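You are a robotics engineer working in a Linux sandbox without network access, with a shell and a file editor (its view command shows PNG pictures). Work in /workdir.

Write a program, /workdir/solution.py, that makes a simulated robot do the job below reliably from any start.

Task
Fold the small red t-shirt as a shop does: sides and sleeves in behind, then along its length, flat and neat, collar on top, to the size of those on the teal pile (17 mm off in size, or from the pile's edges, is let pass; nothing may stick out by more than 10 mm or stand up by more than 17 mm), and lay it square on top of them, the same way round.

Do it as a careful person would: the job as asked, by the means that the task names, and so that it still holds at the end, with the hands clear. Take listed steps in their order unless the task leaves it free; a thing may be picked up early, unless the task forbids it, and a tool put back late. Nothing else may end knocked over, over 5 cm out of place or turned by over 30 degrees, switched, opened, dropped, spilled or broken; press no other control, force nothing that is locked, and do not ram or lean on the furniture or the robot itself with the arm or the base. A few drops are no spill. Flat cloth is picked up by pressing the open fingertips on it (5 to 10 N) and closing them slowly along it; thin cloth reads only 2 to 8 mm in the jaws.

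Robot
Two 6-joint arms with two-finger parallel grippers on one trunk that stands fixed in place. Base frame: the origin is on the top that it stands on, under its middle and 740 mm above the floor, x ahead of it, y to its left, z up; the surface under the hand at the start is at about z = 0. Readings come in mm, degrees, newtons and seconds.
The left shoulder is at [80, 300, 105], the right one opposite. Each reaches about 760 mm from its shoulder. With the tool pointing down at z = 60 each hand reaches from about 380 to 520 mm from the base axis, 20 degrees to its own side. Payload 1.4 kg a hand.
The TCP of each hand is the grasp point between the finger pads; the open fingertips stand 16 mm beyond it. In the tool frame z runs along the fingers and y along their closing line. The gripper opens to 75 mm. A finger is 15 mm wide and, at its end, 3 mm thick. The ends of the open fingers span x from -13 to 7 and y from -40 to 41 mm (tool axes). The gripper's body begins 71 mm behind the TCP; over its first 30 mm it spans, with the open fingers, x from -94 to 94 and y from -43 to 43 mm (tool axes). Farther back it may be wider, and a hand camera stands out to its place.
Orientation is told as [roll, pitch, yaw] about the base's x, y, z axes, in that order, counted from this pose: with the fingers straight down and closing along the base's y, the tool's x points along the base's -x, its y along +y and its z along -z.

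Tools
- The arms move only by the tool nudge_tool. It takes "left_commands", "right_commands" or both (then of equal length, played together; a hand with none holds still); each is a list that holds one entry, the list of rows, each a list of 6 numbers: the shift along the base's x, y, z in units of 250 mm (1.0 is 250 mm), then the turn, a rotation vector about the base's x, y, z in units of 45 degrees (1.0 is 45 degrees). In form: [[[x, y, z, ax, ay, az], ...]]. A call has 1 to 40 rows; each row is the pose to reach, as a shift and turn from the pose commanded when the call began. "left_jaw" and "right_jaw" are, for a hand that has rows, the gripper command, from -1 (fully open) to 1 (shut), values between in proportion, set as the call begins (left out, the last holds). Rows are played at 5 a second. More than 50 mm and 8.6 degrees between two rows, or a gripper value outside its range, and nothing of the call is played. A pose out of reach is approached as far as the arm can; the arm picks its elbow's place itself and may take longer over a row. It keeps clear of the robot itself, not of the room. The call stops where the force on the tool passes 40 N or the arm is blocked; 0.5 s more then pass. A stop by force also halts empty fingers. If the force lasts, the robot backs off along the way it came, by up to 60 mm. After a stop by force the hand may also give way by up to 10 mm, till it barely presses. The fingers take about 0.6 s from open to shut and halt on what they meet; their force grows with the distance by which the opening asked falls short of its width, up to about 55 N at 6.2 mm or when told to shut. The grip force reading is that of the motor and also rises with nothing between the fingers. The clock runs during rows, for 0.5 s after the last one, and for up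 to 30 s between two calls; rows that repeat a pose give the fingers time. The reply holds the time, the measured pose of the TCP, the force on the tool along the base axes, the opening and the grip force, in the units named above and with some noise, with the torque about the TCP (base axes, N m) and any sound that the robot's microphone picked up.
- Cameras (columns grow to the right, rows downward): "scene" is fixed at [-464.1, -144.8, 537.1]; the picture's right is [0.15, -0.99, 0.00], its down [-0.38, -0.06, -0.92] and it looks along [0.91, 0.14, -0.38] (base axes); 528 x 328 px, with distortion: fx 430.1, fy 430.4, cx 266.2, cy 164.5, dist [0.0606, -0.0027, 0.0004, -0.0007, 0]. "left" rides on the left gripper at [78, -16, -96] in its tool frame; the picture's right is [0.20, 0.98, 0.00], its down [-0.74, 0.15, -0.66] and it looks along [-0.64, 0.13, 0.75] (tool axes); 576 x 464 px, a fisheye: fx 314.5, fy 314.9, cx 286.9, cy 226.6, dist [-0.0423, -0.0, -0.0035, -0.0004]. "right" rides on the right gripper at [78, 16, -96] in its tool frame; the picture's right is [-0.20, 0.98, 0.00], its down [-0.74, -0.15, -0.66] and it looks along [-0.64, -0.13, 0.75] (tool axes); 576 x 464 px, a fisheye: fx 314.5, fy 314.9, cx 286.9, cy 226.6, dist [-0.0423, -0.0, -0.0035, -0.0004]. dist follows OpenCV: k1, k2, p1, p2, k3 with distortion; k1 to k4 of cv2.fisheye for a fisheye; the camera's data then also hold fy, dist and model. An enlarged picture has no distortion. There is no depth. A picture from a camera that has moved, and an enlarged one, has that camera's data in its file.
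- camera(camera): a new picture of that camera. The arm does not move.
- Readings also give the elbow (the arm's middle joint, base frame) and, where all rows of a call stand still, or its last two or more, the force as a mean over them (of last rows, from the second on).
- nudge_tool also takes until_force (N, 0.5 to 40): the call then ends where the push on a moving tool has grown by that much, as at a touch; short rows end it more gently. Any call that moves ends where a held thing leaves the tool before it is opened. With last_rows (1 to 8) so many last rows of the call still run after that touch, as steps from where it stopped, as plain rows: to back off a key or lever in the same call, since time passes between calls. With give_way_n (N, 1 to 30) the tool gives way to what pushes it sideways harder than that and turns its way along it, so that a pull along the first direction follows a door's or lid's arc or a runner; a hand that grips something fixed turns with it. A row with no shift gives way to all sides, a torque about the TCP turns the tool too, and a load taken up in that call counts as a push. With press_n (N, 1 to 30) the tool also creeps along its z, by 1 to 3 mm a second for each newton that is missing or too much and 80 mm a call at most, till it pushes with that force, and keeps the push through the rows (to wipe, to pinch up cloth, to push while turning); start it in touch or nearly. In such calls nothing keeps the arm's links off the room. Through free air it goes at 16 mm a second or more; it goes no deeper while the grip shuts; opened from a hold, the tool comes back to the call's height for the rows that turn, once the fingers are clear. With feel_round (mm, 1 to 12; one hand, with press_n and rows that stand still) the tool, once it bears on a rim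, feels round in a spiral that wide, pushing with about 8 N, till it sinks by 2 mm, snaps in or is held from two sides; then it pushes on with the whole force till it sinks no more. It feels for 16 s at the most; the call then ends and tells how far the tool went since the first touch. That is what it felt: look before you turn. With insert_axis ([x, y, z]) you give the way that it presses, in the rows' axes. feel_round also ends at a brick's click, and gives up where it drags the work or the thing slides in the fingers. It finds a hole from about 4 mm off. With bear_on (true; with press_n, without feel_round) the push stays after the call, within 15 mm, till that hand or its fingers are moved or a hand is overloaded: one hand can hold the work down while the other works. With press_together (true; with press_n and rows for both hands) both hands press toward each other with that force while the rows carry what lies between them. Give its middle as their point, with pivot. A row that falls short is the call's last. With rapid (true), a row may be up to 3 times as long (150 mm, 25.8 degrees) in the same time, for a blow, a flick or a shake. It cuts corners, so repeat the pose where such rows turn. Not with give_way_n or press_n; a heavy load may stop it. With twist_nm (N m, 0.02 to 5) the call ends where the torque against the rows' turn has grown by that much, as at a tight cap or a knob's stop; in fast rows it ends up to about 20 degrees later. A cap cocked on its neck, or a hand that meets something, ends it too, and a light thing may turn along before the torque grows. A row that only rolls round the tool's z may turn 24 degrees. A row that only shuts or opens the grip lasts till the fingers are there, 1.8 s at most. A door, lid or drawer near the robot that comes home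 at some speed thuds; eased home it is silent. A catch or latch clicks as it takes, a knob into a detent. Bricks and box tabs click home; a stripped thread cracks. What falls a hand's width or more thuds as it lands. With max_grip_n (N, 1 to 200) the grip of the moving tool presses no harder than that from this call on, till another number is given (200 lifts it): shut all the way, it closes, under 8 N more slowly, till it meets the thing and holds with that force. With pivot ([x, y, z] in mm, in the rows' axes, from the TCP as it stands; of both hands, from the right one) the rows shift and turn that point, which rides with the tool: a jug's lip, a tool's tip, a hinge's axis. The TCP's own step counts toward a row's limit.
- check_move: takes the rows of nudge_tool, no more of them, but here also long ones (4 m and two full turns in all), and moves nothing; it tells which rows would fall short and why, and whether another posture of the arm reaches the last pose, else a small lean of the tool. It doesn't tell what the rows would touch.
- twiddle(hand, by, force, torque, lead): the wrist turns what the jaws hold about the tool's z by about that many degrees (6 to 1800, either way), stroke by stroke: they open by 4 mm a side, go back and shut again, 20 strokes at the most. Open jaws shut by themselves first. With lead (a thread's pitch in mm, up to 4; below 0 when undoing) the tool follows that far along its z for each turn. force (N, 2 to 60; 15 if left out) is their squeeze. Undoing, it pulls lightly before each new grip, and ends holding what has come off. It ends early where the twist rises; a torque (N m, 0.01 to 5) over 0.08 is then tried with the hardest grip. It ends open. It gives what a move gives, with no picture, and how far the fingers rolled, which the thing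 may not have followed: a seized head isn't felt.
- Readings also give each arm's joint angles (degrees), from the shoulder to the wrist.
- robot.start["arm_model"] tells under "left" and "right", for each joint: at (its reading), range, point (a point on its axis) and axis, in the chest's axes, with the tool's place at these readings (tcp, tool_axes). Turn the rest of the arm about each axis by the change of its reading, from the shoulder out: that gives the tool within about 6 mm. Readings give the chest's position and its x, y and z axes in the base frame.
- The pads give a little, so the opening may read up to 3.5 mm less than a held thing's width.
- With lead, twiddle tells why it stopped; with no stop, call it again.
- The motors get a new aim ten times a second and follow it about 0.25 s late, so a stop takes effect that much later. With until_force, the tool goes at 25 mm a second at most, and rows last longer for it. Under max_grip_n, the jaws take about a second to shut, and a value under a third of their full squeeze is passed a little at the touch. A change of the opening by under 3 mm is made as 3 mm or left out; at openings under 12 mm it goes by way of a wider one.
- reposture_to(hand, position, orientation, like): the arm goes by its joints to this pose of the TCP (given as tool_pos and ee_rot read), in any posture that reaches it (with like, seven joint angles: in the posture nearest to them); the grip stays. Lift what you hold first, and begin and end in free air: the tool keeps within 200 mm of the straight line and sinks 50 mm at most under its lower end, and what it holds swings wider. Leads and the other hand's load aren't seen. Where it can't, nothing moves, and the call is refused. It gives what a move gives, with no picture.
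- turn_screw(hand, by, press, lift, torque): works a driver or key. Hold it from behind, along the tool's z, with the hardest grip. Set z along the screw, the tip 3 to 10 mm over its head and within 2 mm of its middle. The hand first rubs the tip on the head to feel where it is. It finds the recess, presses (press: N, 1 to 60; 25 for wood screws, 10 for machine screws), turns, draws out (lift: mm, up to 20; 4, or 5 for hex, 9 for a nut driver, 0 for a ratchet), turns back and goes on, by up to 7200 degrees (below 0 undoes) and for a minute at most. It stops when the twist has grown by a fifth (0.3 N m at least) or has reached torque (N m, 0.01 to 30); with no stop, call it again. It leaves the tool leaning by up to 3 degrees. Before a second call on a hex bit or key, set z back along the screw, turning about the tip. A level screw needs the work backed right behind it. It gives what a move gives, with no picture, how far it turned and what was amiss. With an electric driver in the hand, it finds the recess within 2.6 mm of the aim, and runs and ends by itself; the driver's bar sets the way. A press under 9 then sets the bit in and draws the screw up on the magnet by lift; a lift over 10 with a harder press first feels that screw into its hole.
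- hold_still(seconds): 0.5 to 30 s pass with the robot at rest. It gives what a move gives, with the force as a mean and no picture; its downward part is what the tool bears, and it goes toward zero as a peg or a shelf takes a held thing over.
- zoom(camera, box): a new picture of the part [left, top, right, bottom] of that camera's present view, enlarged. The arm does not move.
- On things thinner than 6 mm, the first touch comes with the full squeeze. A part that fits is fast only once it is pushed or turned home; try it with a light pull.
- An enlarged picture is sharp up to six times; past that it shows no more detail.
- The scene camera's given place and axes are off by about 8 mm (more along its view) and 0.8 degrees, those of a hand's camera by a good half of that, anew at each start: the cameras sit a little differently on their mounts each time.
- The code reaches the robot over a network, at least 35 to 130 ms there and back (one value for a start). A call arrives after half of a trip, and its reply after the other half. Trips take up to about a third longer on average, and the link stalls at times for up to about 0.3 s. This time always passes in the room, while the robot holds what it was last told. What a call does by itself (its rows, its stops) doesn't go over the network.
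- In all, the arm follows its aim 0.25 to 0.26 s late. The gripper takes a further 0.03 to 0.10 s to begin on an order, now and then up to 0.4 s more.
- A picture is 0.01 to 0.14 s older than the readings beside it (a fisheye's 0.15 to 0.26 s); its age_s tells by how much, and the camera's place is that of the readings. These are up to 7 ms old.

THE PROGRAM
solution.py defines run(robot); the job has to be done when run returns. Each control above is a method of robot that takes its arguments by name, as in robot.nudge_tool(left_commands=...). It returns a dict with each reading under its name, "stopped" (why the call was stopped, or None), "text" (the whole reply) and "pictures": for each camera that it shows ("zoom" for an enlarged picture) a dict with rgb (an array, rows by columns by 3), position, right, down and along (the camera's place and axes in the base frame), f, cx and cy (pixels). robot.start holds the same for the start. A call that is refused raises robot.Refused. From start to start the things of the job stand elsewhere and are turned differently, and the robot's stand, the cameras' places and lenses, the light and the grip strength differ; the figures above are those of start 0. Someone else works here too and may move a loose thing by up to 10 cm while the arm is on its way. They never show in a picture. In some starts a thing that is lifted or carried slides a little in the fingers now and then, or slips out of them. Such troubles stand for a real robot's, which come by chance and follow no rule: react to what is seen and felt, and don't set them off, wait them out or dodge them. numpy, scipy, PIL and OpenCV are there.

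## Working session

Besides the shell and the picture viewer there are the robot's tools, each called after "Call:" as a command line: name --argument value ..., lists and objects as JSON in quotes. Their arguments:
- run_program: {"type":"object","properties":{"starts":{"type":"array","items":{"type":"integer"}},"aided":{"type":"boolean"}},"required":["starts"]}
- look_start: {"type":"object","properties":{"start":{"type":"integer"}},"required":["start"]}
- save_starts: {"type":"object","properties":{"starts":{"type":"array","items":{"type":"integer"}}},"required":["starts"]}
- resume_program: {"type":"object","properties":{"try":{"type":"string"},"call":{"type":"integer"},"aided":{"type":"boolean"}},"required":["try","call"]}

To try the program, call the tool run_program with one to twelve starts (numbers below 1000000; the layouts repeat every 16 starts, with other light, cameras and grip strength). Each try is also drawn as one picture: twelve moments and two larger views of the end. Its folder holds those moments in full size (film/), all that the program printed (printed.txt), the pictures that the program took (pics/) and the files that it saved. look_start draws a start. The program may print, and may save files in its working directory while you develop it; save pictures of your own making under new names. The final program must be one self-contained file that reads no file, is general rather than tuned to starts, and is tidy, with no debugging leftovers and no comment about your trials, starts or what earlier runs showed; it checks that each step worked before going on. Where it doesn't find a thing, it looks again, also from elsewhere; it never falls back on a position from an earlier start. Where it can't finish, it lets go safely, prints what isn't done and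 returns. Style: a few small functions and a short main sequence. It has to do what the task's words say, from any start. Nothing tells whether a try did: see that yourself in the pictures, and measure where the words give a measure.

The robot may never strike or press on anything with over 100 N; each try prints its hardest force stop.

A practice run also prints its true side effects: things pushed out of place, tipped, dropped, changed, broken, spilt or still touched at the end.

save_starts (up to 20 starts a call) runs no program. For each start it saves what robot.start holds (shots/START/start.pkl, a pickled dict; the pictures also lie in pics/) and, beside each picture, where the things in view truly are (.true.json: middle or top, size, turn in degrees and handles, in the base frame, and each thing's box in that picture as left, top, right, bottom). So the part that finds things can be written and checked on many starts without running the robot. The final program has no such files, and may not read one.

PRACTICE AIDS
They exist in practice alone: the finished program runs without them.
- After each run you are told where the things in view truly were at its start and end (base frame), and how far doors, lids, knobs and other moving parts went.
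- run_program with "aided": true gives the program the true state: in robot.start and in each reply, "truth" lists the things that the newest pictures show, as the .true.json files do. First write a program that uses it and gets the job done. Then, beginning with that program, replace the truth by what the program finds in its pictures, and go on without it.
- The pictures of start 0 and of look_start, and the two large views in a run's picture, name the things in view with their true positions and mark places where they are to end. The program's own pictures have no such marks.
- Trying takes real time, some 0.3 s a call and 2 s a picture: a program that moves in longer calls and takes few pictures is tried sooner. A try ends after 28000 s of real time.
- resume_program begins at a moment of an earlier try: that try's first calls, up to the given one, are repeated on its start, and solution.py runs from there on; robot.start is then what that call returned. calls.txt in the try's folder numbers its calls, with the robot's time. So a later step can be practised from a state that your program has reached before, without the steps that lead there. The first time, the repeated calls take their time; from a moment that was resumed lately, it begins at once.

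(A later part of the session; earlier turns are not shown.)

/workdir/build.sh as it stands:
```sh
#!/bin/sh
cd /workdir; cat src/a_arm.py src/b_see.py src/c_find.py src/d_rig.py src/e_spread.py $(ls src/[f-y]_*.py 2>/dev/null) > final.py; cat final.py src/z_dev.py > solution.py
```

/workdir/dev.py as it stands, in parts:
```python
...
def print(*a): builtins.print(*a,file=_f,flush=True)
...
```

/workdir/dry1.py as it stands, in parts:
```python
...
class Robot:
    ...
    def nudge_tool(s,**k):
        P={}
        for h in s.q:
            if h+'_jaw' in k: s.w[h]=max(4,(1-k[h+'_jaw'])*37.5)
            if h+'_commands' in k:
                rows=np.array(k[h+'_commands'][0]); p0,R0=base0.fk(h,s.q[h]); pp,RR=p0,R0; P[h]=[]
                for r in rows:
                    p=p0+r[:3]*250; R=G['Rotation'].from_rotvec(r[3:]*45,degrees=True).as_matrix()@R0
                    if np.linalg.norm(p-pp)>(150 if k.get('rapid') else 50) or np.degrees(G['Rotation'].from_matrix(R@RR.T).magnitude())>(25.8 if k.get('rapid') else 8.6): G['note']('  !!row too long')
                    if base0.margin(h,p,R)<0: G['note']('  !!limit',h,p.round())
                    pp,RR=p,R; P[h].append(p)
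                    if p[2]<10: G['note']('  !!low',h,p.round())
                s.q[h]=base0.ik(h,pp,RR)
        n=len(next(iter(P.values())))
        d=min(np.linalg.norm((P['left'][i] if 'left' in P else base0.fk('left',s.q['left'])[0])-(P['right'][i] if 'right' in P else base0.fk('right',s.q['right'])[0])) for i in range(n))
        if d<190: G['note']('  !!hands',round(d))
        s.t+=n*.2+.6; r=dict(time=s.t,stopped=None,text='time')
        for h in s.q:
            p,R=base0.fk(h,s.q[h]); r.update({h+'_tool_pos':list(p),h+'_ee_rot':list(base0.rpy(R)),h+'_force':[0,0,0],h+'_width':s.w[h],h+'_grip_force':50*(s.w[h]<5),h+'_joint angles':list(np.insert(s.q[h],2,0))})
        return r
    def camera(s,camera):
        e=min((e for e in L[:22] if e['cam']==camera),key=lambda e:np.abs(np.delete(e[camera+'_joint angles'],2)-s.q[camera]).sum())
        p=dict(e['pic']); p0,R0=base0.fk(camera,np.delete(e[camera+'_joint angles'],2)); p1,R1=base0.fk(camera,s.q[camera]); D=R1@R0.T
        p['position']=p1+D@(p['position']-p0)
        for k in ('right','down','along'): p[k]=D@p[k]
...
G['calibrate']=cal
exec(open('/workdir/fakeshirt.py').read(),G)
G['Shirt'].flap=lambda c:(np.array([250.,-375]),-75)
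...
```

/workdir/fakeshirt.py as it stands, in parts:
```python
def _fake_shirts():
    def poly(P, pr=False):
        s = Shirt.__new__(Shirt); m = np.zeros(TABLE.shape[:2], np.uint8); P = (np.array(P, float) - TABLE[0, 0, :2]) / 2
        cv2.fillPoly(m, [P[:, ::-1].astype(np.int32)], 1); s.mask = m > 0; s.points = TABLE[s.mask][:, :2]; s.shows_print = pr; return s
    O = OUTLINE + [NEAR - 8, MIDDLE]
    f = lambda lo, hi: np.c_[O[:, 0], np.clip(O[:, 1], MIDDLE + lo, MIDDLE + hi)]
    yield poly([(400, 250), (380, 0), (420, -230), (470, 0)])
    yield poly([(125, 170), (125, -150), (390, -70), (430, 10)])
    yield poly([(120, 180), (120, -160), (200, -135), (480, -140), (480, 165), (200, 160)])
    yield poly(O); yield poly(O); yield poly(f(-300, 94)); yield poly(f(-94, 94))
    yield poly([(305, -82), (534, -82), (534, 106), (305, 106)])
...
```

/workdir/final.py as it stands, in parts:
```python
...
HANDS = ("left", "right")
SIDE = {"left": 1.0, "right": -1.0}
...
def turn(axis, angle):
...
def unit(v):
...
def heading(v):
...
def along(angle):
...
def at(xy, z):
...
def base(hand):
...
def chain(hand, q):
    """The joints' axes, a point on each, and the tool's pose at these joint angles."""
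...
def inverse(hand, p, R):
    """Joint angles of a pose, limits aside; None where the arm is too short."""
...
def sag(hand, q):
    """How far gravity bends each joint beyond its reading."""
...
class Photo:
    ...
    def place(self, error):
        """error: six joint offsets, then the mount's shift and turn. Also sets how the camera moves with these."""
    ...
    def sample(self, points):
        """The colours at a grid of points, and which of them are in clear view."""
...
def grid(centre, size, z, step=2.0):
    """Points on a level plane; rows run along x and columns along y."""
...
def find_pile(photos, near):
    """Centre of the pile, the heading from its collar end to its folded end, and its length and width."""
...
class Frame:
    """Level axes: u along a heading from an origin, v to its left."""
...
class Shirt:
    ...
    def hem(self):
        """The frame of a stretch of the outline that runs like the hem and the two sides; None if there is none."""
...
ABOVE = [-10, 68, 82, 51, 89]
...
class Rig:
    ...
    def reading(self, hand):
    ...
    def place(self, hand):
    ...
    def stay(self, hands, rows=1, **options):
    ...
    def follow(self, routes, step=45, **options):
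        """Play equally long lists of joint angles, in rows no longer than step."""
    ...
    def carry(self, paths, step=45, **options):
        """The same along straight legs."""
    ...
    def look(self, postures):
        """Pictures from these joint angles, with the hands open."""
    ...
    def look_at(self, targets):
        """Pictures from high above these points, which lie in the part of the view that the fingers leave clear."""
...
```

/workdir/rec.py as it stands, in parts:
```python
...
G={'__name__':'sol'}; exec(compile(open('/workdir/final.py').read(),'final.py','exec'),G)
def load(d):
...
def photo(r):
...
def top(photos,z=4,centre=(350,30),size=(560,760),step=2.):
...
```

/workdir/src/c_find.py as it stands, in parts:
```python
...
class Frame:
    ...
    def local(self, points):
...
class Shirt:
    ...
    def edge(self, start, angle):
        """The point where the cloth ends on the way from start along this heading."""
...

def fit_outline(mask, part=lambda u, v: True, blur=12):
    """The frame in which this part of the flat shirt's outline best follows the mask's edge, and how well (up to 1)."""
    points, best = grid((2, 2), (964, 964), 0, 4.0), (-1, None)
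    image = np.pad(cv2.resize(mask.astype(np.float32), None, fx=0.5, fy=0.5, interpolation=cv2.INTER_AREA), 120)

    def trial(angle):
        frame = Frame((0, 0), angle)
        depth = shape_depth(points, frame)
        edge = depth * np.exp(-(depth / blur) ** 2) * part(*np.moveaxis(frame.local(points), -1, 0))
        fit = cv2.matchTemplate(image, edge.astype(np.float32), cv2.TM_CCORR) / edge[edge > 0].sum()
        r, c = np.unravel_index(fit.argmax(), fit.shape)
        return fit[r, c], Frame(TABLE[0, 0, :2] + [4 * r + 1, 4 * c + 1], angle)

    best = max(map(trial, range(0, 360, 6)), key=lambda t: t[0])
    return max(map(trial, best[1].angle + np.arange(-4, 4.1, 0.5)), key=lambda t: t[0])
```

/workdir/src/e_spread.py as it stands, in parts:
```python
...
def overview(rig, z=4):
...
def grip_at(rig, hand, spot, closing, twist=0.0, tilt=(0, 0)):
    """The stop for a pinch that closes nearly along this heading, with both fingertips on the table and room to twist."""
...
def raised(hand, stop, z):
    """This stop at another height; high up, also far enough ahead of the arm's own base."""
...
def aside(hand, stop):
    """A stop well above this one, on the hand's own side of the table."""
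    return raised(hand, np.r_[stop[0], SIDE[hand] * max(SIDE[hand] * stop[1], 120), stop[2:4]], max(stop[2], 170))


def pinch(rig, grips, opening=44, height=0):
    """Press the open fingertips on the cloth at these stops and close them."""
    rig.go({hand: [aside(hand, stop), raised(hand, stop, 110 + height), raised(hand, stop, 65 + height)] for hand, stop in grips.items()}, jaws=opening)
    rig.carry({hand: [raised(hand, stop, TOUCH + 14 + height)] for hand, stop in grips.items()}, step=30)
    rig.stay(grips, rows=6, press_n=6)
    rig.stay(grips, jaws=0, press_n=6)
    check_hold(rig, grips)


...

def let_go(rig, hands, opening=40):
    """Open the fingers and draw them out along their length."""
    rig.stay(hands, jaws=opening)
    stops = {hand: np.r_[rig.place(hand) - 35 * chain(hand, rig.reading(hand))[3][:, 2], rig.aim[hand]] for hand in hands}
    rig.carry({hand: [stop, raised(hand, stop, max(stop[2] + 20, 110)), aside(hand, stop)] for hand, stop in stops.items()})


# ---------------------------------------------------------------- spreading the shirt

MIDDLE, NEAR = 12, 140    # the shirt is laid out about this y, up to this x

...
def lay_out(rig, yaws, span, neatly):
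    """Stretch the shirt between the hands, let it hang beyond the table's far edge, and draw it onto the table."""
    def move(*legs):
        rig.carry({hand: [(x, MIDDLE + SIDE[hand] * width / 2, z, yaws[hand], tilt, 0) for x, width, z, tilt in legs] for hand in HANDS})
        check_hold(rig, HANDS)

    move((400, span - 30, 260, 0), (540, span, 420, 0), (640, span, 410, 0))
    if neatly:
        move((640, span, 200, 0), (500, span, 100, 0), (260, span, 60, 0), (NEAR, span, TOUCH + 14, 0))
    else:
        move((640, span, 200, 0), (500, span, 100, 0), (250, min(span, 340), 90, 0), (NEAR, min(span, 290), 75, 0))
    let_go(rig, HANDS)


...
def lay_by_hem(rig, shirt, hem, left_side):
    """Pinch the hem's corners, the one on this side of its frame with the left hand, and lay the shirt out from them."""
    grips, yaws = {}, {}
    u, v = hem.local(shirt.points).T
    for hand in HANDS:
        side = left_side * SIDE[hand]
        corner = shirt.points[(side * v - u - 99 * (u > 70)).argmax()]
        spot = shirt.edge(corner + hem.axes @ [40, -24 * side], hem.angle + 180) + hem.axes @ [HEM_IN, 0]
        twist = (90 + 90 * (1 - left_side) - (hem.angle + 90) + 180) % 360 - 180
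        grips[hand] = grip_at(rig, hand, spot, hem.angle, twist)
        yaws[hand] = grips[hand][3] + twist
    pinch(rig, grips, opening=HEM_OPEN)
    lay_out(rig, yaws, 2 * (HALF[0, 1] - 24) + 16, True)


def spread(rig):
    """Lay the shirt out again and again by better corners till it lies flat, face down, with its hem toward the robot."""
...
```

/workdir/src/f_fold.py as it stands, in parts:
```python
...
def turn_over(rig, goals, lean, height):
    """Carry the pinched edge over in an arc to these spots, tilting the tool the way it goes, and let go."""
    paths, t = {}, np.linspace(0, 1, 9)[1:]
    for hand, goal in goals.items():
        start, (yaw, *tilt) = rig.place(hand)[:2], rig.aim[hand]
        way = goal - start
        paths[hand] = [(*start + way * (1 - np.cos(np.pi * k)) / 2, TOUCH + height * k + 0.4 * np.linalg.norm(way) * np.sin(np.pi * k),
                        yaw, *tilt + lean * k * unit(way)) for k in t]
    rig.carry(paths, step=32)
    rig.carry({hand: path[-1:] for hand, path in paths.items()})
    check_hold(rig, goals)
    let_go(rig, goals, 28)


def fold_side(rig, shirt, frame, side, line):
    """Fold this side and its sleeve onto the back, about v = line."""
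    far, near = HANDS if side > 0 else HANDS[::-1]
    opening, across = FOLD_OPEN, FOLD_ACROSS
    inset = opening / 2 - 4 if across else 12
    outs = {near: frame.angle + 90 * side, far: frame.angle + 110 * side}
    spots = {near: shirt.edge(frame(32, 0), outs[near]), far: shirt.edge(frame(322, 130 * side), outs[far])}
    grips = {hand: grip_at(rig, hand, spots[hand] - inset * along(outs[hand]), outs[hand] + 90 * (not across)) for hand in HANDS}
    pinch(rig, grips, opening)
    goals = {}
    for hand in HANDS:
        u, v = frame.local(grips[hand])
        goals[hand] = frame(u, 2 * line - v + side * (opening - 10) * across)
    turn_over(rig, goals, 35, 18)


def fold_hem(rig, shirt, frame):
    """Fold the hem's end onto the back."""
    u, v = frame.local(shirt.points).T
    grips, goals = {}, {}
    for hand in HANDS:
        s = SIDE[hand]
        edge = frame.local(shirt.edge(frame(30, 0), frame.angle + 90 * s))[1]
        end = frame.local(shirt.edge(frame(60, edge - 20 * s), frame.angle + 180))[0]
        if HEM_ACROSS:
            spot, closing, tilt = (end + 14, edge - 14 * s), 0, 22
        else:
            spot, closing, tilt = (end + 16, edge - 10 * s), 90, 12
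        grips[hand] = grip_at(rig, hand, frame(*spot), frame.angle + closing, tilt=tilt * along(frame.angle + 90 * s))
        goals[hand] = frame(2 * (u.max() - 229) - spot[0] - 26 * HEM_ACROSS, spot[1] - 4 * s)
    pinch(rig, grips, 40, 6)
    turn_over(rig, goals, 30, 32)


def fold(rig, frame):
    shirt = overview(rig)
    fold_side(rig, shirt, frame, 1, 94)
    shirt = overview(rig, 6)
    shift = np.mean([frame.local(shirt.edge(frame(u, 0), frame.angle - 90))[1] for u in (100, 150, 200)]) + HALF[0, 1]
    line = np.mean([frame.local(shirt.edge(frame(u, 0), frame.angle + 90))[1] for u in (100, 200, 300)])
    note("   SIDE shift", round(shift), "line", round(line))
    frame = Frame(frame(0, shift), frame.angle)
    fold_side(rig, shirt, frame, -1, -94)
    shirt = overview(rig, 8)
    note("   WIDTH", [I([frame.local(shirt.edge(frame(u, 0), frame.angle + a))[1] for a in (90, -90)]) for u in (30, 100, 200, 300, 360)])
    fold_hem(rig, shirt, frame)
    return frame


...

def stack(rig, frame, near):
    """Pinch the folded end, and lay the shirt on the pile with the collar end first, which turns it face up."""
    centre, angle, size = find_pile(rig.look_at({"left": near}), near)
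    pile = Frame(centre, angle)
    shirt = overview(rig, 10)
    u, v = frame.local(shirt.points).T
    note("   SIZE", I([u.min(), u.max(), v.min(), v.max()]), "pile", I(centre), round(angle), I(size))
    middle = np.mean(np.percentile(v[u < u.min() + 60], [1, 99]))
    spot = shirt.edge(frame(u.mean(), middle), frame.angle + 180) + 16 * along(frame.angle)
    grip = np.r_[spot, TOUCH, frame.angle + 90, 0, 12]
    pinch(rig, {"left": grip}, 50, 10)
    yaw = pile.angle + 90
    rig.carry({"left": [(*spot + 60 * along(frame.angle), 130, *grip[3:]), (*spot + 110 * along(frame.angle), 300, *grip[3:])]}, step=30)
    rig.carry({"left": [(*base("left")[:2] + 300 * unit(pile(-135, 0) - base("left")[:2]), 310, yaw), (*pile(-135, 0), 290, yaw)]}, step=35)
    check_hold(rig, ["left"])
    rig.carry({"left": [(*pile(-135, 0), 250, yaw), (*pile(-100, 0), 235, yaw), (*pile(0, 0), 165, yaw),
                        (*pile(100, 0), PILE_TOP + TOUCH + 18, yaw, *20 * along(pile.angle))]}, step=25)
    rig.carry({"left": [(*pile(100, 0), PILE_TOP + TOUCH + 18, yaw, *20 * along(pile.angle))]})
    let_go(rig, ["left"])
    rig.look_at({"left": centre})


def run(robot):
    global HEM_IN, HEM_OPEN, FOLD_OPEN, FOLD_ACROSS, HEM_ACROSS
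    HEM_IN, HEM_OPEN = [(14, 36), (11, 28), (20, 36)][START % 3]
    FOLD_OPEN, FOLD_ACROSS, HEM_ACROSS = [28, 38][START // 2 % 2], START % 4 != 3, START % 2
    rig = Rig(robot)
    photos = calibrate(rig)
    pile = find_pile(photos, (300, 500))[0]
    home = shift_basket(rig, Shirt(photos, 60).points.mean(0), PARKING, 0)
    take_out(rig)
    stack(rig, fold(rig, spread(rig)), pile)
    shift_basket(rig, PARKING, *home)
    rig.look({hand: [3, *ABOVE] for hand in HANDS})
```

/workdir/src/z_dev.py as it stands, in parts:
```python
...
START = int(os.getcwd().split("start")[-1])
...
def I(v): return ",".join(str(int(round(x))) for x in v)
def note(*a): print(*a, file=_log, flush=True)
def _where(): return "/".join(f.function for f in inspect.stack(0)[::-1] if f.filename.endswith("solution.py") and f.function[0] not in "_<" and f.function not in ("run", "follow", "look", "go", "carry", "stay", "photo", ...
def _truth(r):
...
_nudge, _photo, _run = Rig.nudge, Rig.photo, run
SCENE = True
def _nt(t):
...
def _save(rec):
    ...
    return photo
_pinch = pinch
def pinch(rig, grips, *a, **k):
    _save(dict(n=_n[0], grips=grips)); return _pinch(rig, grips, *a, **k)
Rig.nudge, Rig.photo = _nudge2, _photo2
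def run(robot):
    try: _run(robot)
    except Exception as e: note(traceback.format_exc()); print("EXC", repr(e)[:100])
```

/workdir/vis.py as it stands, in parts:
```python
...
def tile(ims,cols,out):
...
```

```bash
cd /workdir; cat > t10.py <<'E'
from rec import *
from scipy.optimize import minimize
import collections
globals().update({k:v for k,v in G.items() if not k.startswith('__') and k not in('load','photo','top')})
HP=[(x,y,z) for z in (-200,-166,-130,-95,-60,-25,0) for x in (-90,-44,0,44,90) for y in (0,)]
NAMES=['u.25','u.5','u.75','elbow','f.25','f.5','f.75','p3','p3.5']+HP
def parts(hand,q):
    _,P,p,R=chain(hand,q)
    return np.vstack([np.linspace(P[1],P[2],5)[1:],np.linspace(P[2],P[3],5)[1:],(P[3]+P[4])/2,p+np.array(HP)@R.T])
def dist(ql,qr):
    a,b=parts('left',ql),parts('right',qr); return np.linalg.norm(a[:,None]-b[None],axis=-1)
if __name__=='__main__':
  X_,y,Xe=[],[],[]
  for s in (0,1,6,8):
    home,out=pickle.load(open(f'runs/016_start{s}/probe.pkl','rb'))
    for q,rows,text,_ in out:
        if 'body' in text or 'joint' in text: continue
        d=[]
        for t in np.linspace(.4,1,13):
            qq=[]
            for h in HANDS:
                r=np.array(rows[h+'_commands'][0][0])*t; qq.append(inverse(h,home[h][0]+r[:3]*250,Rotation.from_rotvec(r[3:]*45,degrees=True).as_matrix()@home[h][1]))
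            if all(x is not None for x in qq): d.append(dist(*qq))
        X_.append(np.min(d,0)); y.append('other arm' in text)
  X_,y=np.array(X_,np.float32),np.array(y); sg=np.where(y,1,-1)
  def f(r,T,S):
      g=X_-r[:,None]-r[None]; m=g.min((1,2)); w=np.exp(-(g-m[:,None,None])/T); W=w.sum((1,2)); gap=m-T*np.log(W); w/=W[:,None,None]
      z=gap*sg/S; dz=sg/S/(1+np.exp(-z)); return np.logaddexp(0,z).sum()+.002*r.sum(),-(dz@(w.sum(1)+w.sum(2)))+.002
  r=np.full(len(NAMES),20.)
  for T,S in ((12,12),(6,8),(3,5),(1.5,3)): r=minimize(f,r,args=(T,S),jac=True,method='L-BFGS-B',bounds=[(-60,120)]*len(r),options=dict(maxiter=150)).x
  g=(X_-r[:,None]-r[None]).reshape(len(y),-1); k=g.argmin(1)[y]; g=g.min(1); n=len(r)
  c=collections.Counter(list(k//n)+list(k%n)); print([(NAMES[i],round(r[i]),m) for i,m in c.most_common(22)])
  print('err',((g<0)!=y).mean(),np.sort(g[y])[-8:].round(),np.sort(g[~y])[:8].round()); np.save('v/radii.npy',r)
E
python3 t10.py
```

```text
[((-44, 0, -130), 70, 202), ((-44, 0, -166), 70, 132), ('p3', 64, 115), ((90, 0, -60), 3, 89), ('elbow', 85, 38), ((0, 0, 0), 38, 16), ((-90, 0, -25), -19, 2), ((90, 0, -200), -45, 2), ('u.25', 53, 2)]
err 0.14868309260832624 [30. 32. 33. 36. 37. 40. 41. 48.] [-43. -38. -33. -31. -30. -28. -27. -24.]
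```

```bash
cd /workdir; cat > t11.py <<'E'
from t10 import *
import re
r=np.load('v/radii.npy')
for s in (0,1,6,8):
    home,out=pickle.load(open(f'runs/016_start{s}/probe.pkl','rb')); g=[];y=[]; ex=[]
    for q,rows,text,_ in out:
        if 'body' in text or 'joint' in text: continue
        g.append((dist(q['left'],q['right'])-r[:,None]-r[None]).min()); y.append('other arm' in text)
        if y[-1] and g[-1]>25 or not y[-1] and g[-1]<-25: ex.append((round(g[-1]),[np.round(q[h]).astype(int).tolist() for h in HANDS],[chain(h,q[h])[2].round().tolist() for h in HANDS],re.findall(r'(\w+) hand would.*?short by ([\d.]+) mm',text)))
    g,y=np.array(g),np.array(y); print(s,[(int(t),int((y&(g>=t)&(g<t+15)).sum()),int(((g>=t)&(g<t+15)).sum())) for t in range(-45,75,15)])
    for e in ex[:4]: print('   ',e)
E
python3 t11.py
```

```text
0 [(-45, 8, 9), (-30, 16, 22), (-15, 13, 27), (0, 24, 54), (15, 9, 57), (30, 2, 45), (45, 2, 34), (60, 0, 31)]
    (28, [[51, 51, 57, 69, 78, 104], [42, -12, 136, 68, 89, 102]], [[313.0, -134.0, 24.0], [154.0, -156.0, 42.0]], [('right', '43.0')])
    (29, [[82, 28, 51, 84, 91, -5], [36, -7, 136, 47, 83, 27]], [[120.0, -96.0, 205.0], [191.0, -155.0, 18.0]], [('left', '11.0'), ('right', '6.0')])
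    (35, [[28, 3, 105, 63, 89, 106], [65, 15, 113, 37, 74, 102]], [[335.0, 101.0, 114.0], [141.0, 86.0, 45.0]], [('right', '66.0')])
    (37, [[57, 9, 98, 72, 93, -61], [37, 27, 56, 81, 82, 104]], [[258.0, 75.0, 114.0], [380.0, 26.0, 207.0]], [('left', '70.0'), ('right', '83.0')])
1 [(-45, 8, 8), (-30, 21, 24), (-15, 12, 29), (0, 17, 47), (15, 6, 50), (30, 3, 50), (45, 2, 45), (60, 0, 20)]
    (45, [[77, 14, 113, 49, 80, -37], [36, 7, 119, 49, 79, 101]], [[121.0, 8.0, 19.0], [270.0, -56.0, 44.0]], [('left', '79.0'), ('right', '52.0')])
    (37, [[46, 44, 37, 69, 71, 104], [60, -5, 99, 83, 117, -52]], [[378.0, -164.0, 209.0], [266.0, -153.0, 203.0]], [('left', '154.0'), ('right', '65.0')])
    (53, [[54, -2, 131, 46, 96, 4], [46, 48, 45, 49, 84, 34]], [[199.0, 138.0, 18.0], [433.0, 150.0, 120.0]], [('left', '49.0'), ('right', '63.0')])
    (27, [[41, 61, 35, 60, 83, 68], [41, 14, 114, 53, 85, 13]], [[462.0, -126.0, 50.0], [246.0, -106.0, 19.0]], [('left', '75.0'), ('right', '39.0')])
6 [(-45, 4, 7), (-30, 18, 23), (-15, 25, 44), (0, 11, 37), (15, 7, 50), (30, 4, 64), (45, 2, 37), (60, 1, 18)]
    (-31, [[78, 6, 101, 78, 105, 58], [58, 9, 98, 78, 87, -62]], [[122.0, 50.0, 113.0], [230.0, -91.0, 113.0]], [])
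    (41, [[62, 26, 96, 52, 94, 107], [28, 26, 76, 84, 89, -7]], [[226.0, -78.0, 21.0], [341.0, -152.0, 114.0]], [('left', '21.0')])
    (34, [[68, 7, 104, 83, 93, -49], [52, 36, 44, 70, 93, -68]], [[179.0, 113.0, 113.0], [418.0, 70.0, 208.0]], [('right', '123.0')])
    (68, [[46, 38, 80, 54, 86, 107], [61, 2, 133, 71, 97, -29]], [[351.0, -78.0, 23.0], [149.0, -228.0, 42.0]], [('left', '64.0')])
8 [(-45, 7, 7), (-30, 22, 29), (-15, 26, 32), (0, 9, 38), (15, 8, 54), (30, 4, 56), (45, 0, 36), (60, 0, 28)]
    (26, [[27, 15, 93, 54, 88, 91], [43, 18, 90, 80, 78, 93]], [[408.0, 70.0, 116.0], [244.0, -23.0, 114.0]], [('left', '10.0'), ('right', '10.0')])
    (30, [[20, 33, 43, 80, 94, 14], [42, 42, 66, 52, 96, 53]], [[480.0, 146.0, 206.0], [424.0, 52.0, 48.0]], [('left', '12.0')])
    (-27, [[28, -23, 141, 54, 89, -59], [66, 43, 73, 63, 124, -27]], [[224.0, 251.0, 42.0], [331.0, 31.0, 46.0]], [])
    (29, [[52, 35, 85, 60, 102, -93], [62, -4, 90, 84, 102, 89]], [[379.0, 23.0, 22.0], [185.0, -47.0, 203.0]], [('left', '7.0')])
```

```bash
cd /workdir; cat > t12.py <<'E'
from rec import *
globals().update({k:v for k,v in G.items() if not k.startswith('__') and k not in('load','photo','top')})
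ims=[]
for s in (0,1,6,8,15):
    R=[r for r in load(f'runs/015_start{s}') if 'pic' in r and 'stack/look_at' in r['where']]
    r=R[0]; p=photo(r); t=max([x for x in r['truth'] if 'teal' in x['name']],key=lambda x:x['centre'][2])
    c,a,size=find_pile([p],t['centre'][:2]); print(s,c.round(),round(a),size.round(),t['centre'],t['yaw']-90)
    im,px=top([p],z=32,centre=t['centre'][:2],size=(400,400),step=1.25); f=Frame(c,a)
    cv2.polylines(im,[np.array([px(f(u*size[0]/2,v*size[1]/2)) for u,v in((1,1),(1,-1),(-1,-1),(-1,1))])],1,(255,0,0)); ims.append(im)
    ims.append(cv2.resize(p.rgb[:,56:520],(320,320)))
vis.tile(ims[::2]+ims[1::2],5,'v/a.png')
E
python3 t12.py
```

```text
0 [236. 567.] 35 [220. 175.] [255.0, 566.0, 31.0] 31.0
1 [289. 374.] -31 [211. 185.] [290.0, 379.0, 31.0] -29.0
6 [343. 623.] 18 [211. 181.] [366.0, 617.0, 31.0] 15.0
8 [197. 623.] 21 [219. 183.] [214.0, 612.0, 31.0] 18.0
15 [344. 587.] -10 [206. 181.] [363.0, 583.0, 31.0] -12.0
```

View /workdir/v/a.png

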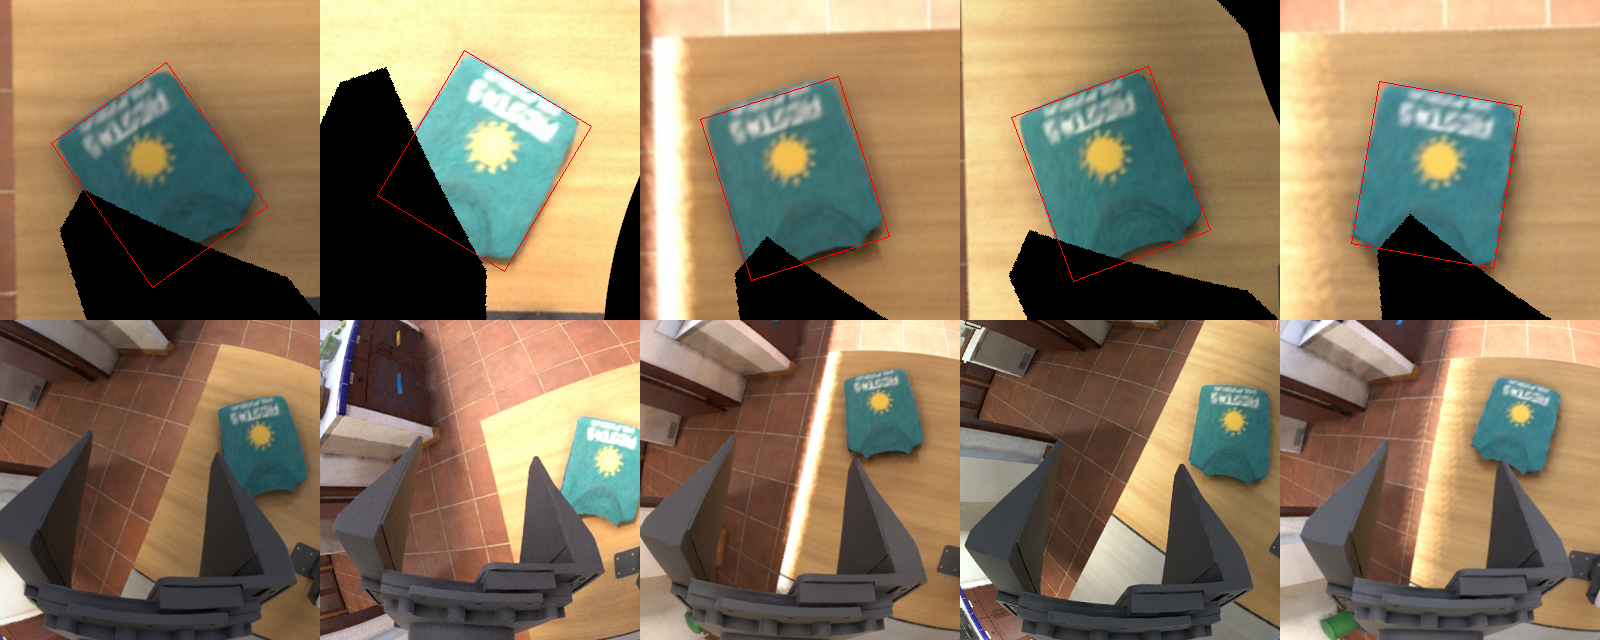

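```bash
cd /workdir; cat > t13.py <<'E'
from rec import *
globals().update({k:v for k,v in G.items() if not k.startswith('__') and k not in('load','photo','top')})
r=[r for r in load('runs/015_start0') if 'pic' in r and r['hand']=='left'][0]; p=photo(r); P=np.load('v/piles.npy')
def cover(q):
    p.q=np.array([0.,*q[1:]]); p.sag=sag('left',p.q); p.place(np.zeros(12)); out=[];ob=[]
    for x,y,a in P:
        c=np.array([x,y]); h=heading(c-[60,300]); pts=(grid((0,0),(290,250),0,10)[...,:2]@turn(Z,a)[:2,:2].T+c-[60,300])@turn(Z,q[0]-h)[:2,:2].T+[60,300]
        pts=np.dstack([pts,np.full(pts.shape[:2],32)]); out.append(p.sample(pts)[1].mean()); ob.append(np.linalg.norm(pts.mean((0,1))[:2]-p.eye[:2])/(p.eye[2]-32))
    return np.min(out),np.mean(out),np.max(ob),p.eye[2]
for off in (-45,-52,-60,-68): print(off,np.round(cover([off,-10,68,82,51,89]),2))
rng=np.random.default_rng(0); res=[]
for _ in range(2500):
    q=[rng.uniform(-60,40),rng.uniform(-20,30),rng.uniform(45,90),rng.uniform(40,84),rng.uniform(45,135),rng.uniform(-100,100)]
    if cover.__code__ and True:
        p.q=np.array([0.,*q[1:]]); p.place(np.zeros(12))
        if abs(heading(p.eye-base('left'))-q[0])>22 or p.eye[2]<380: continue
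    m,a,ob,z=cover(q); res.append((m-0.3*ob,m,a,ob,z,q))
for x in sorted(res)[::-1][:8]: print(np.round(x[:5],2),np.round(x[5]))
E
python3 t13.py
```

```text
-45 [7.2000e-01 8.0000e-01 4.2000e-01 5.1328e+02]
-52 [8.1000e-01 9.0000e-01 4.5000e-01 5.1328e+02]
-60 [8.7000e-01 9.6000e-01 5.0000e-01 5.1328e+02]
-68 [  0.85   0.93   0.55 513.28]
[  0.79   0.94   0.96   0.51 462.03] [-17. -10.  65.  84.  72.  72.]
[7.4000e-01 8.6000e-01 8.9000e-01 3.7000e-01 4.0111e+02] [-5.  1. 66. 82. 94. 96.]
[7.2000e-01 8.1000e-01 8.5000e-01 3.1000e-01 5.1869e+02] [-19.   3.  47.  83.  67.  89.]
[  0.66   0.82   0.88   0.54 447.85] [-38. -17.  82.  83.  56.  72.]
[  0.63   0.79   0.9    0.54 534.05] [-31. -15.  61.  79.  48.  75.]
[6.2000e-01 7.6000e-01 9.3000e-01 4.6000e-01 5.0902e+02] [-40. -18.  70.  74.  62.  85.]
[6.2000e-01 7.0000e-01 8.6000e-01 2.8000e-01 5.0309e+02] [-34.  -1.  62.  71.  59.  92.]
[5.6000e-01 6.8000e-01 7.7000e-01 4.0000e-01 4.6943e+02] [-45.  -4.  78.  67.  47.  94.]
```

```bash
cd /workdir; python3 - <<'E'
p='src/e_spread.py'; s=open(p).read()
s=s.replace("np.r_[stop[0], SIDE[hand] * max(SIDE[hand] * stop[1], 120), stop[2:4]]","np.r_[stop[0], SIDE[hand] * max(SIDE[hand] * stop[1], 155), stop[2:]]")
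s=s.replace("MIDDLE, NEAR = 12, 140","MIDDLE, NEAR = 10, 150")
a=s.index("def let_go"); b=s.index("# ---------------------------------------------------------------- spreading")
s=s[:a]+'''def let_go(rig, hands, opening=40, away=None):
    """Open the fingers and draw them out along their length, or by these shifts."""
    rig.stay(hands, jaws=opening)
    away = away or {hand: -35 * chain(hand, rig.reading(hand))[3][:, 2] for hand in hands}
    stops = {hand: np.r_[rig.place(hand) + away[hand], rig.aim[hand]] for hand in hands}
    rig.carry({hand: [stop, raised(hand, stop, max(stop[2] + 20, 110)), aside(hand, stop)] for hand, stop in stops.items()})


'''+s[b:]
s=s.replace("(NEAR, min(span, 290), 75, 0))","(NEAR - 6, min(span, 290), 75, 0))")
open(p,'w').write(s)
p='src/f_fold.py'; s=open(p).read()
a=s.index("def fold_side"); b=s.index("def fold_hem")
s=s[:a]+'''def fold_in(rig, shirt, frame, side, start, slant, line):
    """Pinch the edge that lies on this side of a start (u, v), and fold it onto the back about v = line."""
    hand, out = HANDS[side < 0], frame.angle + slant * side
    opening, across = FOLD_OPEN, FOLD_ACROSS
    spot = shirt.edge(frame(start[0], start[1] * side), out) - (opening / 2 - 4 if across else 12) * along(out)
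    u, v = frame.local(spot)
    note("   FOLD", I(frame.origin), round(frame.angle), "spot", I([u, v]), "line", round(line))
    if side * (v - line) < 8:
        return
    pinch(rig, {hand: grip_at(rig, hand, spot, out + 90 * (not across))}, opening)
    turn_over(rig, {hand: frame(u, 2 * line - v + side * (opening - 14) * across)}, 35, 14)


'''+s[b:]
s=s.replace("    let_go(rig, goals, 28)\n","    let_go(rig, goals, 28, {hand: at(35 * unit(goal - starts[hand]), 18) for hand, goal in goals.items()})\n")
s=s.replace("paths, t = {}, np.linspace(0, 1, 9)[1:]","paths, starts, t = {}, {hand: rig.place(hand)[:2] for hand in goals}, np.linspace(0, 1, 9)[1:]").replace("= rig.place(hand)[:2], rig.aim[hand]","= starts[hand], rig.aim[hand]")
a=s.index("def fold(rig"); b=s.index("    shirt = overview(rig, 8)")
s=s[:a]+'''def fold(rig, frame):
    parts = [((322, 130), 110), ((32, 0), 90)][::ORDER]
    for side in (1, -1):
        for k, (start, slant) in enumerate(parts):
            shirt = overview(rig, 5)
            if side > 0 or k == 0:
                frame = fit_outline(shirt.mask, lambda u, v: v < 60, frame.angle)[1]
            line = 92 * side
            note("   WIDTH", [I([frame.local(shirt.edge(frame(u, 0), frame.angle + a))[1] for a in (90, -90)]) for u in (30, 100, 200, 300, 360)])
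            fold_in(rig, shirt, frame, side, start, slant, line)
'''+s[b:]
s=s.replace("(u.max() - 229)","(u.max() - 226)")
s=s.replace("def stack(rig, frame, near):","def look_for_pile(rig):\n    return find_pile([photo for swing in (-75, -97, -119) for photo in rig.look({\"left\": [swing, *ABOVE]})], (300, 500))\n\n\ndef stack(rig, frame):")
s=s.replace('find_pile(rig.look_at({"left": near}), near)','look_for_pile(rig)').replace('    rig.look_at({"left": centre})\n','    look_for_pile(rig)\n')
s=s.replace("    pile = find_pile(photos, (300, 500))[0]\n","").replace("spread(rig)), pile)","spread(rig)))")
s=s.replace("FOLD_ACROSS, HEM_ACROSS\n","FOLD_ACROSS, HEM_ACROSS, ORDER\n    ORDER = -1 if START // 4 % 3 == 1 else 1\n")
open(p,'w').write(s)
p='src/c_find.py'; s=open(p).read()
s=s.replace("part=lambda u, v: True, blur=12)","part=lambda u, v: True, about=0.0)").replace("(depth / blur)","(depth / 12)").replace("range(0, 360, 6)","about + np.arange(-18, 19, 6)")
open(p,'w').write(s)
p='src/z_dev.py'; s=open(p).read()
s=s.replace('''_pinch = pinch
def pinch(rig, grips, *a, **k):
    _save(dict(n=_n[0], grips=grips)); return _pinch(rig, grips, *a, **k)
''','''_pinch, _let_go = pinch, let_go
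def _close(rig, hands, tag):
    for h in hands:
        _n[0] += 1; p = rig.robot.camera(camera=h); _save(dict(n=_n[0], close=cv2.imencode(".jpg", p["pictures"][h]["rgb"])[1], hand=h, tag=tag, where=_where(), truth=_truth(p)))
    _nt(_truth(p))
def pinch(rig, grips, *a, **k):
    _save(dict(n=_n[0], grips={h: (g[:2], g[3]) for h, g in grips.items()})); _pinch(rig, grips, *a, **k)
    if SCENE and any(w in _where() for w in ("fold", "stack", "hem")): _close(rig, grips, "pinched")
def let_go(rig, hands, *a, **k):
    if SCENE and any(w in _where() for w in ("fold", "stack", "hem")): _close(rig, hands, "placed")
    _let_go(rig, hands, *a, **k)
''')
s=s.replace('''    try: _run(robot)
    except Exception as e: note(traceback.format_exc()); print("EXC", repr(e)[:100])''','''    try: _run(robot)
    except Exception as e: note(traceback.format_exc()); print("EXC", repr(e)[:100])''')
open(p,'w').write(s)
p='fakeshirt.py'; s=open(p).read()
s=s.replace("yield poly(O); yield poly(O); yield poly(f(-300, 94)); yield poly(f(-94, 94))","yield poly(O); yield poly(O); yield poly(O); yield poly(f(-300, 94)); yield poly(f(-300, 94)); yield poly(f(-94, 94))"); open(p,'w').write(s)
p='dry1.py'; s=open(p).read()
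s=s.replace("pp,RR=p,R; P[h].append(p)","pp,RR=p,R; P[h].append(base0.ik(h,p,R))")
a=s.index("        d=min("); b=s.index("        s.t+=")
s=s[:a]+'''        def sp(h,q):
            _,J,p,R=G['chain'](h,q); return np.array([J[2],J[3],J[4],J[4]+R@[0,0,36],p,(J[1]+J[2])/2,(J[2]+J[3])/2])
        rr=np.array([85,64,70,70,38,50,47])
        d=min((np.linalg.norm(sp('left',P['left'][i] if 'left' in P else s.q['left'])[:,None]-sp('right',P['right'][i] if 'right' in P else s.q['right']),axis=2)-rr-rr[:,None]).min() for i in range(n))
        if d<45: G['note']('  !!gap',round(d))
'''+s[b:]
open(p,'w').write(s)
E
./build.sh; for s in 0 1 7; do python3 dry1.py 8 $s 2>&1| grep -v truth | cut -c1-150 | grep -A1 -E '!!|Error|Failed|FOLD' | head -40; done
```

```text
  !!gap 32
#69 t=141 real 0/8 spread/lay_by_hem/pinch/pinch n=26 | l 467,140,65 0,0,-91 F0,0,0 w36.0 g0 | r 467,-116,65 1,3,92 F0,0,0 w36.0 g0 
  !!gap 28
#70 t=142 real 0/8 spread/lay_by_hem/pinch/pinch n=2 | l 467,140,30 0,0,-91 F0,0,0 w36.0 g0 | r 467,-116,30 4,4,93 F0,0,0 w36.0 g0 
  !!gap 28
#71 t=144 real 0/8 spread/lay_by_hem/pinch/pinch n=6 | l 467,140,30 0,0,-91 F0,0,0 w36.0 g0 | r 467,-116,30 4,4,93 F0,0,0 w36.0 g0 
  !!gap 28
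#72 t=145 real 0/8 spread/lay_by_hem/pinch/pinch n=1 | l 467,140,30 0,0,-91 F0,0,0 w4.0 g50 | r 467,-116,30 4,4,93 F0,0,0 w4.0 g50 
  !!gap 28
#73 t=149 real 0/8 spread/lay_by_hem/lay_out/move n=18 | l 640,150,410 78,-15,-104 F0,0,0 w4.0 g50 | r 640,-130,410 -76,-12,100 F0,0,0 w4.0 g50 
--
   FOLD 143,13 0 spot 290,218 line 92
#79 t=167 real 0/10 fold/fold_in/pinch/pinch n=14 | l 435,228,65 0,0,18 F0,0,0 w28.0 g0 
--
  !!gap 27
#86 t=178 real 0/10 fold/fold_in/turn_over/let_go/let_go n=10 | l 433,155,170 14,-32,22 F0,0,0 w28.0 g0 
--
   FOLD 143,13 0 spot 32,144 line 92
#88 t=186 real 0/11 fold/fold_in/pinch/pinch n=17 | l 176,157,65 0,1,-1 F0,0,0 w28.0 g0 
--
   FOLD 143,13 0 spot 290,-218 line -92
#97 t=202 real 0/11 fold/fold_in/pinch/pinch n=14 | r 431,-208,65 -4,4,-17 F0,0,0 w28.0 g0 
--
  !!gap 42
#104 t=213 real 0/12 fold/fold_in/turn_over/let_go/let_go n=9 | r 433,-155,170 -18,-33,-20 F0,0,0 w28.0 g0 
--
   FOLD 143,13 0 spot 32,-150 line -92
#106 t=220 real 0/12 fold/fold_in/pinch/pinch n=17 | r 174,-137,65 -5,3,0 F0,0,0 w28.0 g0 
  !!gap 31
#69 t=141 real 0/8 spread/lay_by_hem/pinch/pinch n=26 | l 470,140,65 0,0,-91 F0,0,0 w28.0 g0 | r 470,-116,65 1,3,92 F0,0,0 w28.0 g0 
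  !!gap 28
#70 t=142 real 0/8 spread/lay_by_hem/pinch/pinch n=2 | l 470,140,30 0,0,-91 F0,0,0 w28.0 g0 | r 470,-116,30 4,4,92 F0,0,0 w28.0 g0 
  !!gap 28
#71 t=144 real 0/8 spread/lay_by_hem/pinch/pinch n=6 | l 470,140,30 0,0,-91 F0,0,0 w28.0 g0 | r 470,-116,30 4,4,92 F0,0,0 w28.0 g0 
  !!gap 28
#72 t=145 real 0/8 spread/lay_by_hem/pinch/pinch n=1 | l 470,140,30 0,0,-91 F0,0,0 w4.0 g50 | r 470,-116,30 4,4,92 F0,0,0 w4.0 g50 
  !!gap 28
#73 t=149 real 0/8 spread/lay_by_hem/lay_out/move n=19 | l 640,150,410 78,-15,-104 F0,0,0 w4.0 g50 | r 640,-130,410 -76,-12,100 F0,0,0 w4.0 g50 
--
   FOLD 143,13 0 spot 290,218 line 92
#79 t=167 real 0/9 fold/fold_in/pinch/pinch n=14 | l 435,228,65 0,0,18 F0,0,0 w28.0 g0 
--
  !!gap 27
#86 t=179 real 0/9 fold/fold_in/turn_over/let_go/let_go n=10 | l 433,155,170 14,-32,22 F0,0,0 w28.0 g0 
--
   FOLD 143,13 0 spot 32,144 line 92
#88 t=186 real 0/10 fold/fold_in/pinch/pinch n=17 | l 176,157,65 0,1,-1 F0,0,0 w28.0 g0 
--
   FOLD 143,13 0 spot 290,-218 line -92
#97 t=202 real 0/10 fold/fold_in/pinch/pinch n=14 | r 431,-208,65 -4,4,-17 F0,0,0 w28.0 g0 
--
  !!gap 42
#104 t=213 real 0/10 fold/fold_in/turn_over/let_go/let_go n=9 | r 433,-155,170 -18,-33,-20 F0,0,0 w28.0 g0 
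--
   FOLD 143,13 0 spot 32,-150 line -92
#106 t=221 real 0/11 fold/fold_in/pinch/pinch n=17 | r 174,-137,65 -5,3,0 F0,0,0 w28.0 g0 
--
  !!gap 39
#119 t=247 real 0/11 fold/fold_hem/turn_over n=20 | l 457,85,48 -16,-30,-91 F0,0,0 w4.0 g50 | r 455,-70,48 16,-29,91 F0,0,0 w4.0 g50 
  !!gap 31
#69 t=141 real 0/9 spread/lay_by_hem/pinch/pinch n=26 | l 470,140,65 0,0,-91 F0,0,0 w28.0 g0 | r 470,-116,65 1,3,92 F0,0,0 w28.0 g0 
  !!gap 28
#70 t=142 real 0/9 spread/lay_by_hem/pinch/pinch n=2 | l 470,140,30 0,0,-91 F0,0,0 w28.0 g0 | r 470,-116,30 4,4,92 F0,0,0 w28.0 g0 
  !!gap 28
#71 t=144 real 0/9 spread/lay_by_hem/pinch/pinch n=6 | l 470,140,30 0,0,-91 F0,0,0 w28.0 g0 | r 470,-116,30 4,4,92 F0,0,0 w28.0 g0 
  !!gap 28
#72 t=145 real 0/9 spread/lay_by_hem/pinch/pinch n=1 | l 470,140,30 0,0,-91 F0,0,0 w4.0 g50 | r 470,-116,30 4,4,92 F0,0,0 w4.0 g50 
  !!gap 28
#73 t=149 real 0/9 spread/lay_by_hem/lay_out/move n=19 | l 640,150,410 78,-15,-104 F0,0,0 w4.0 g50 | r 640,-130,410 -76,-12,100 F0,0,0 w4.0 g50 
--
   FOLD 143,13 0 spot 32,142 line 92
#79 t=170 real 0/10 fold/fold_in/pinch/pinch n=27 | l 176,155,65 0,0,-91 F0,0,0 w38.0 g0 
--
   FOLD 143,13 0 spot 291,216 line 92
#88 t=190 real 0/11 fold/fold_in/pinch/pinch n=24 | l 436,226,65 0,0,-72 F0,0,0 w38.0 g0 
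--
  !!gap 34
#92 t=197 real 0/11 fold/fold_in/turn_over n=16 | l 433,-21,30 28,-1,-64 F0,0,0 w4.0 g50 
--
  !!gap -1
#95 t=202 real 0/11 fold/fold_in/turn_over/let_go/let_go n=10 | l 433,155,170 33,12,-61 F0,0,0 w28.0 g0 
--
   FOLD 143,13 0 spot 32,-148 line -92
#97 t=213 real 0/12 fold/fold_in/pinch/pinch n=27 | r 174,-135,65 2,6,91 F0,0,0 w38.0 g0 
--
   FOLD 143,13 0 spot 290,-217 line -92
#106 t=233 real 0/12 fold/fold_in/pinch/pinch n=23 | r 432,-206,65 3,5,70 F0,0,0 w38.0 g0 
--
  !!gap 16
#113 t=245 real 0/13 fold/fold_in/turn_over/let_go/let_go n=11 | r 434,-155,170 -35,14,58 F0,0,0 w28.0 g0 
--
  !!gap 39
#119 t=263 real 0/13 fold/fold_hem/turn_over n=20 | l 457,85,48 -16,-30,-91 F0,0,0 w4.0 g50 | r 455,-70,48 16,-29,91 F0,0,0 w4.0 g50 
```

```bash
cd /workdir; python3 - <<'E'
p='src/e_spread.py'; s=open(p).read()
s=s.replace('''close them."""
''','''close them."""
    for hand in set(HANDS) - set(grips):
        rig.follow({hand: [[-35, *ABOVE]]})
''')
s=s.replace("grip_at(rig, hand, spot, hem.angle, twist)","grip_at(rig, hand, spot, hem.angle, twist, hem.axes @ [0, 8 * side])")
open(p,'w').write(s)
E
./build.sh; for s in 16 23; do python3 dry1.py 8 $s 2>&1| grep -v truth | cut -c1-150 | grep -A1 -E '!!|Error|Failed' | head -40; done; for s in 2 4 5 8 9 12 15; do python3 dry1.py 8 $s 2>&1| grep -v truth | cut -c1-150 | grep  -E '!!|Error|Failed|stack n=[0-9][0-9]' | tail -3; done
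```

```text
  !!gap 39
#124 t=272 real 0/15 fold/fold_hem/turn_over n=20 | l 457,85,48 -16,-30,-91 F0,0,0 w4.0 g50 | r 455,-70,48 16,-29,91 F0,0,0 w4.0 g50 
#140 t=280 real 0/14 stack n=13 | l 429,11,300 -27,21,67 F0,0,0 w4.0 g50 
#141 t=286 real 0/14 stack n=26 | l 125,493,290 -22,-25,111 F0,0,0 w4.0 g50 
#142 t=291 real 0/14 stack n=19 | l 350,561,76 9,-5,107 F0,0,0 w4.0 g50 
#140 t=281 real 0/14 stack n=13 | l 429,11,300 -27,21,67 F0,0,0 w4.0 g50 
#141 t=286 real 0/14 stack n=24 | l 90,587,290 9,-29,63 F0,0,0 w4.0 g50 
#142 t=290 real 0/14 stack n=19 | l 304,491,76 20,0,65 F0,0,0 w4.0 g50 
#140 t=286 real 0/13 stack n=13 | l 429,11,300 -27,21,67 F0,0,0 w4.0 g50 
#141 t=291 real 0/13 stack n=23 | l 182,536,290 -15,-27,89 F0,0,0 w4.0 g50 
#142 t=295 real 0/13 stack n=19 | l 417,524,76 7,-8,87 F0,0,0 w4.0 g50 
#140 t=281 real 0/13 stack n=13 | l 429,11,300 -27,21,67 F0,0,0 w4.0 g50 
#141 t=286 real 0/14 stack n=25 | l 86,570,290 -14,-27,110 F0,0,0 w4.0 g50 
#142 t=291 real 0/14 stack n=19 | l 309,643,76 7,-8,108 F0,0,0 w4.0 g50 
#140 t=285 real 0/14 stack n=13 | l 429,11,300 -27,21,67 F0,0,0 w4.0 g50 
#141 t=291 real 0/15 stack n=23 | l 172,551,290 0,-30,63 F0,0,0 w4.0 g50 
#142 t=295 real 0/15 stack n=19 | l 383,448,76 16,-5,63 F0,0,0 w4.0 g50 
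#140 t=281 real 0/14 stack n=13 | l 429,11,300 -27,21,67 F0,0,0 w4.0 g50 
#141 t=286 real 0/14 stack n=24 | l 125,556,290 6,-29,60 F0,0,0 w4.0 g50 
#142 t=290 real 0/14 stack n=19 | l 334,450,76 20,0,62 F0,0,0 w4.0 g50 
#140 t=301 real 0/14 stack n=13 | l 429,11,300 -27,21,67 F0,0,0 w4.0 g50 
#141 t=306 real 0/14 stack n=22 | l 231,611,290 -11,-28,80 F0,0,0 w4.0 g50 
#142 t=311 real 0/15 stack n=19 | l 461,562,76 2,-17,80 F0,0,0 w4.0 g50 
```

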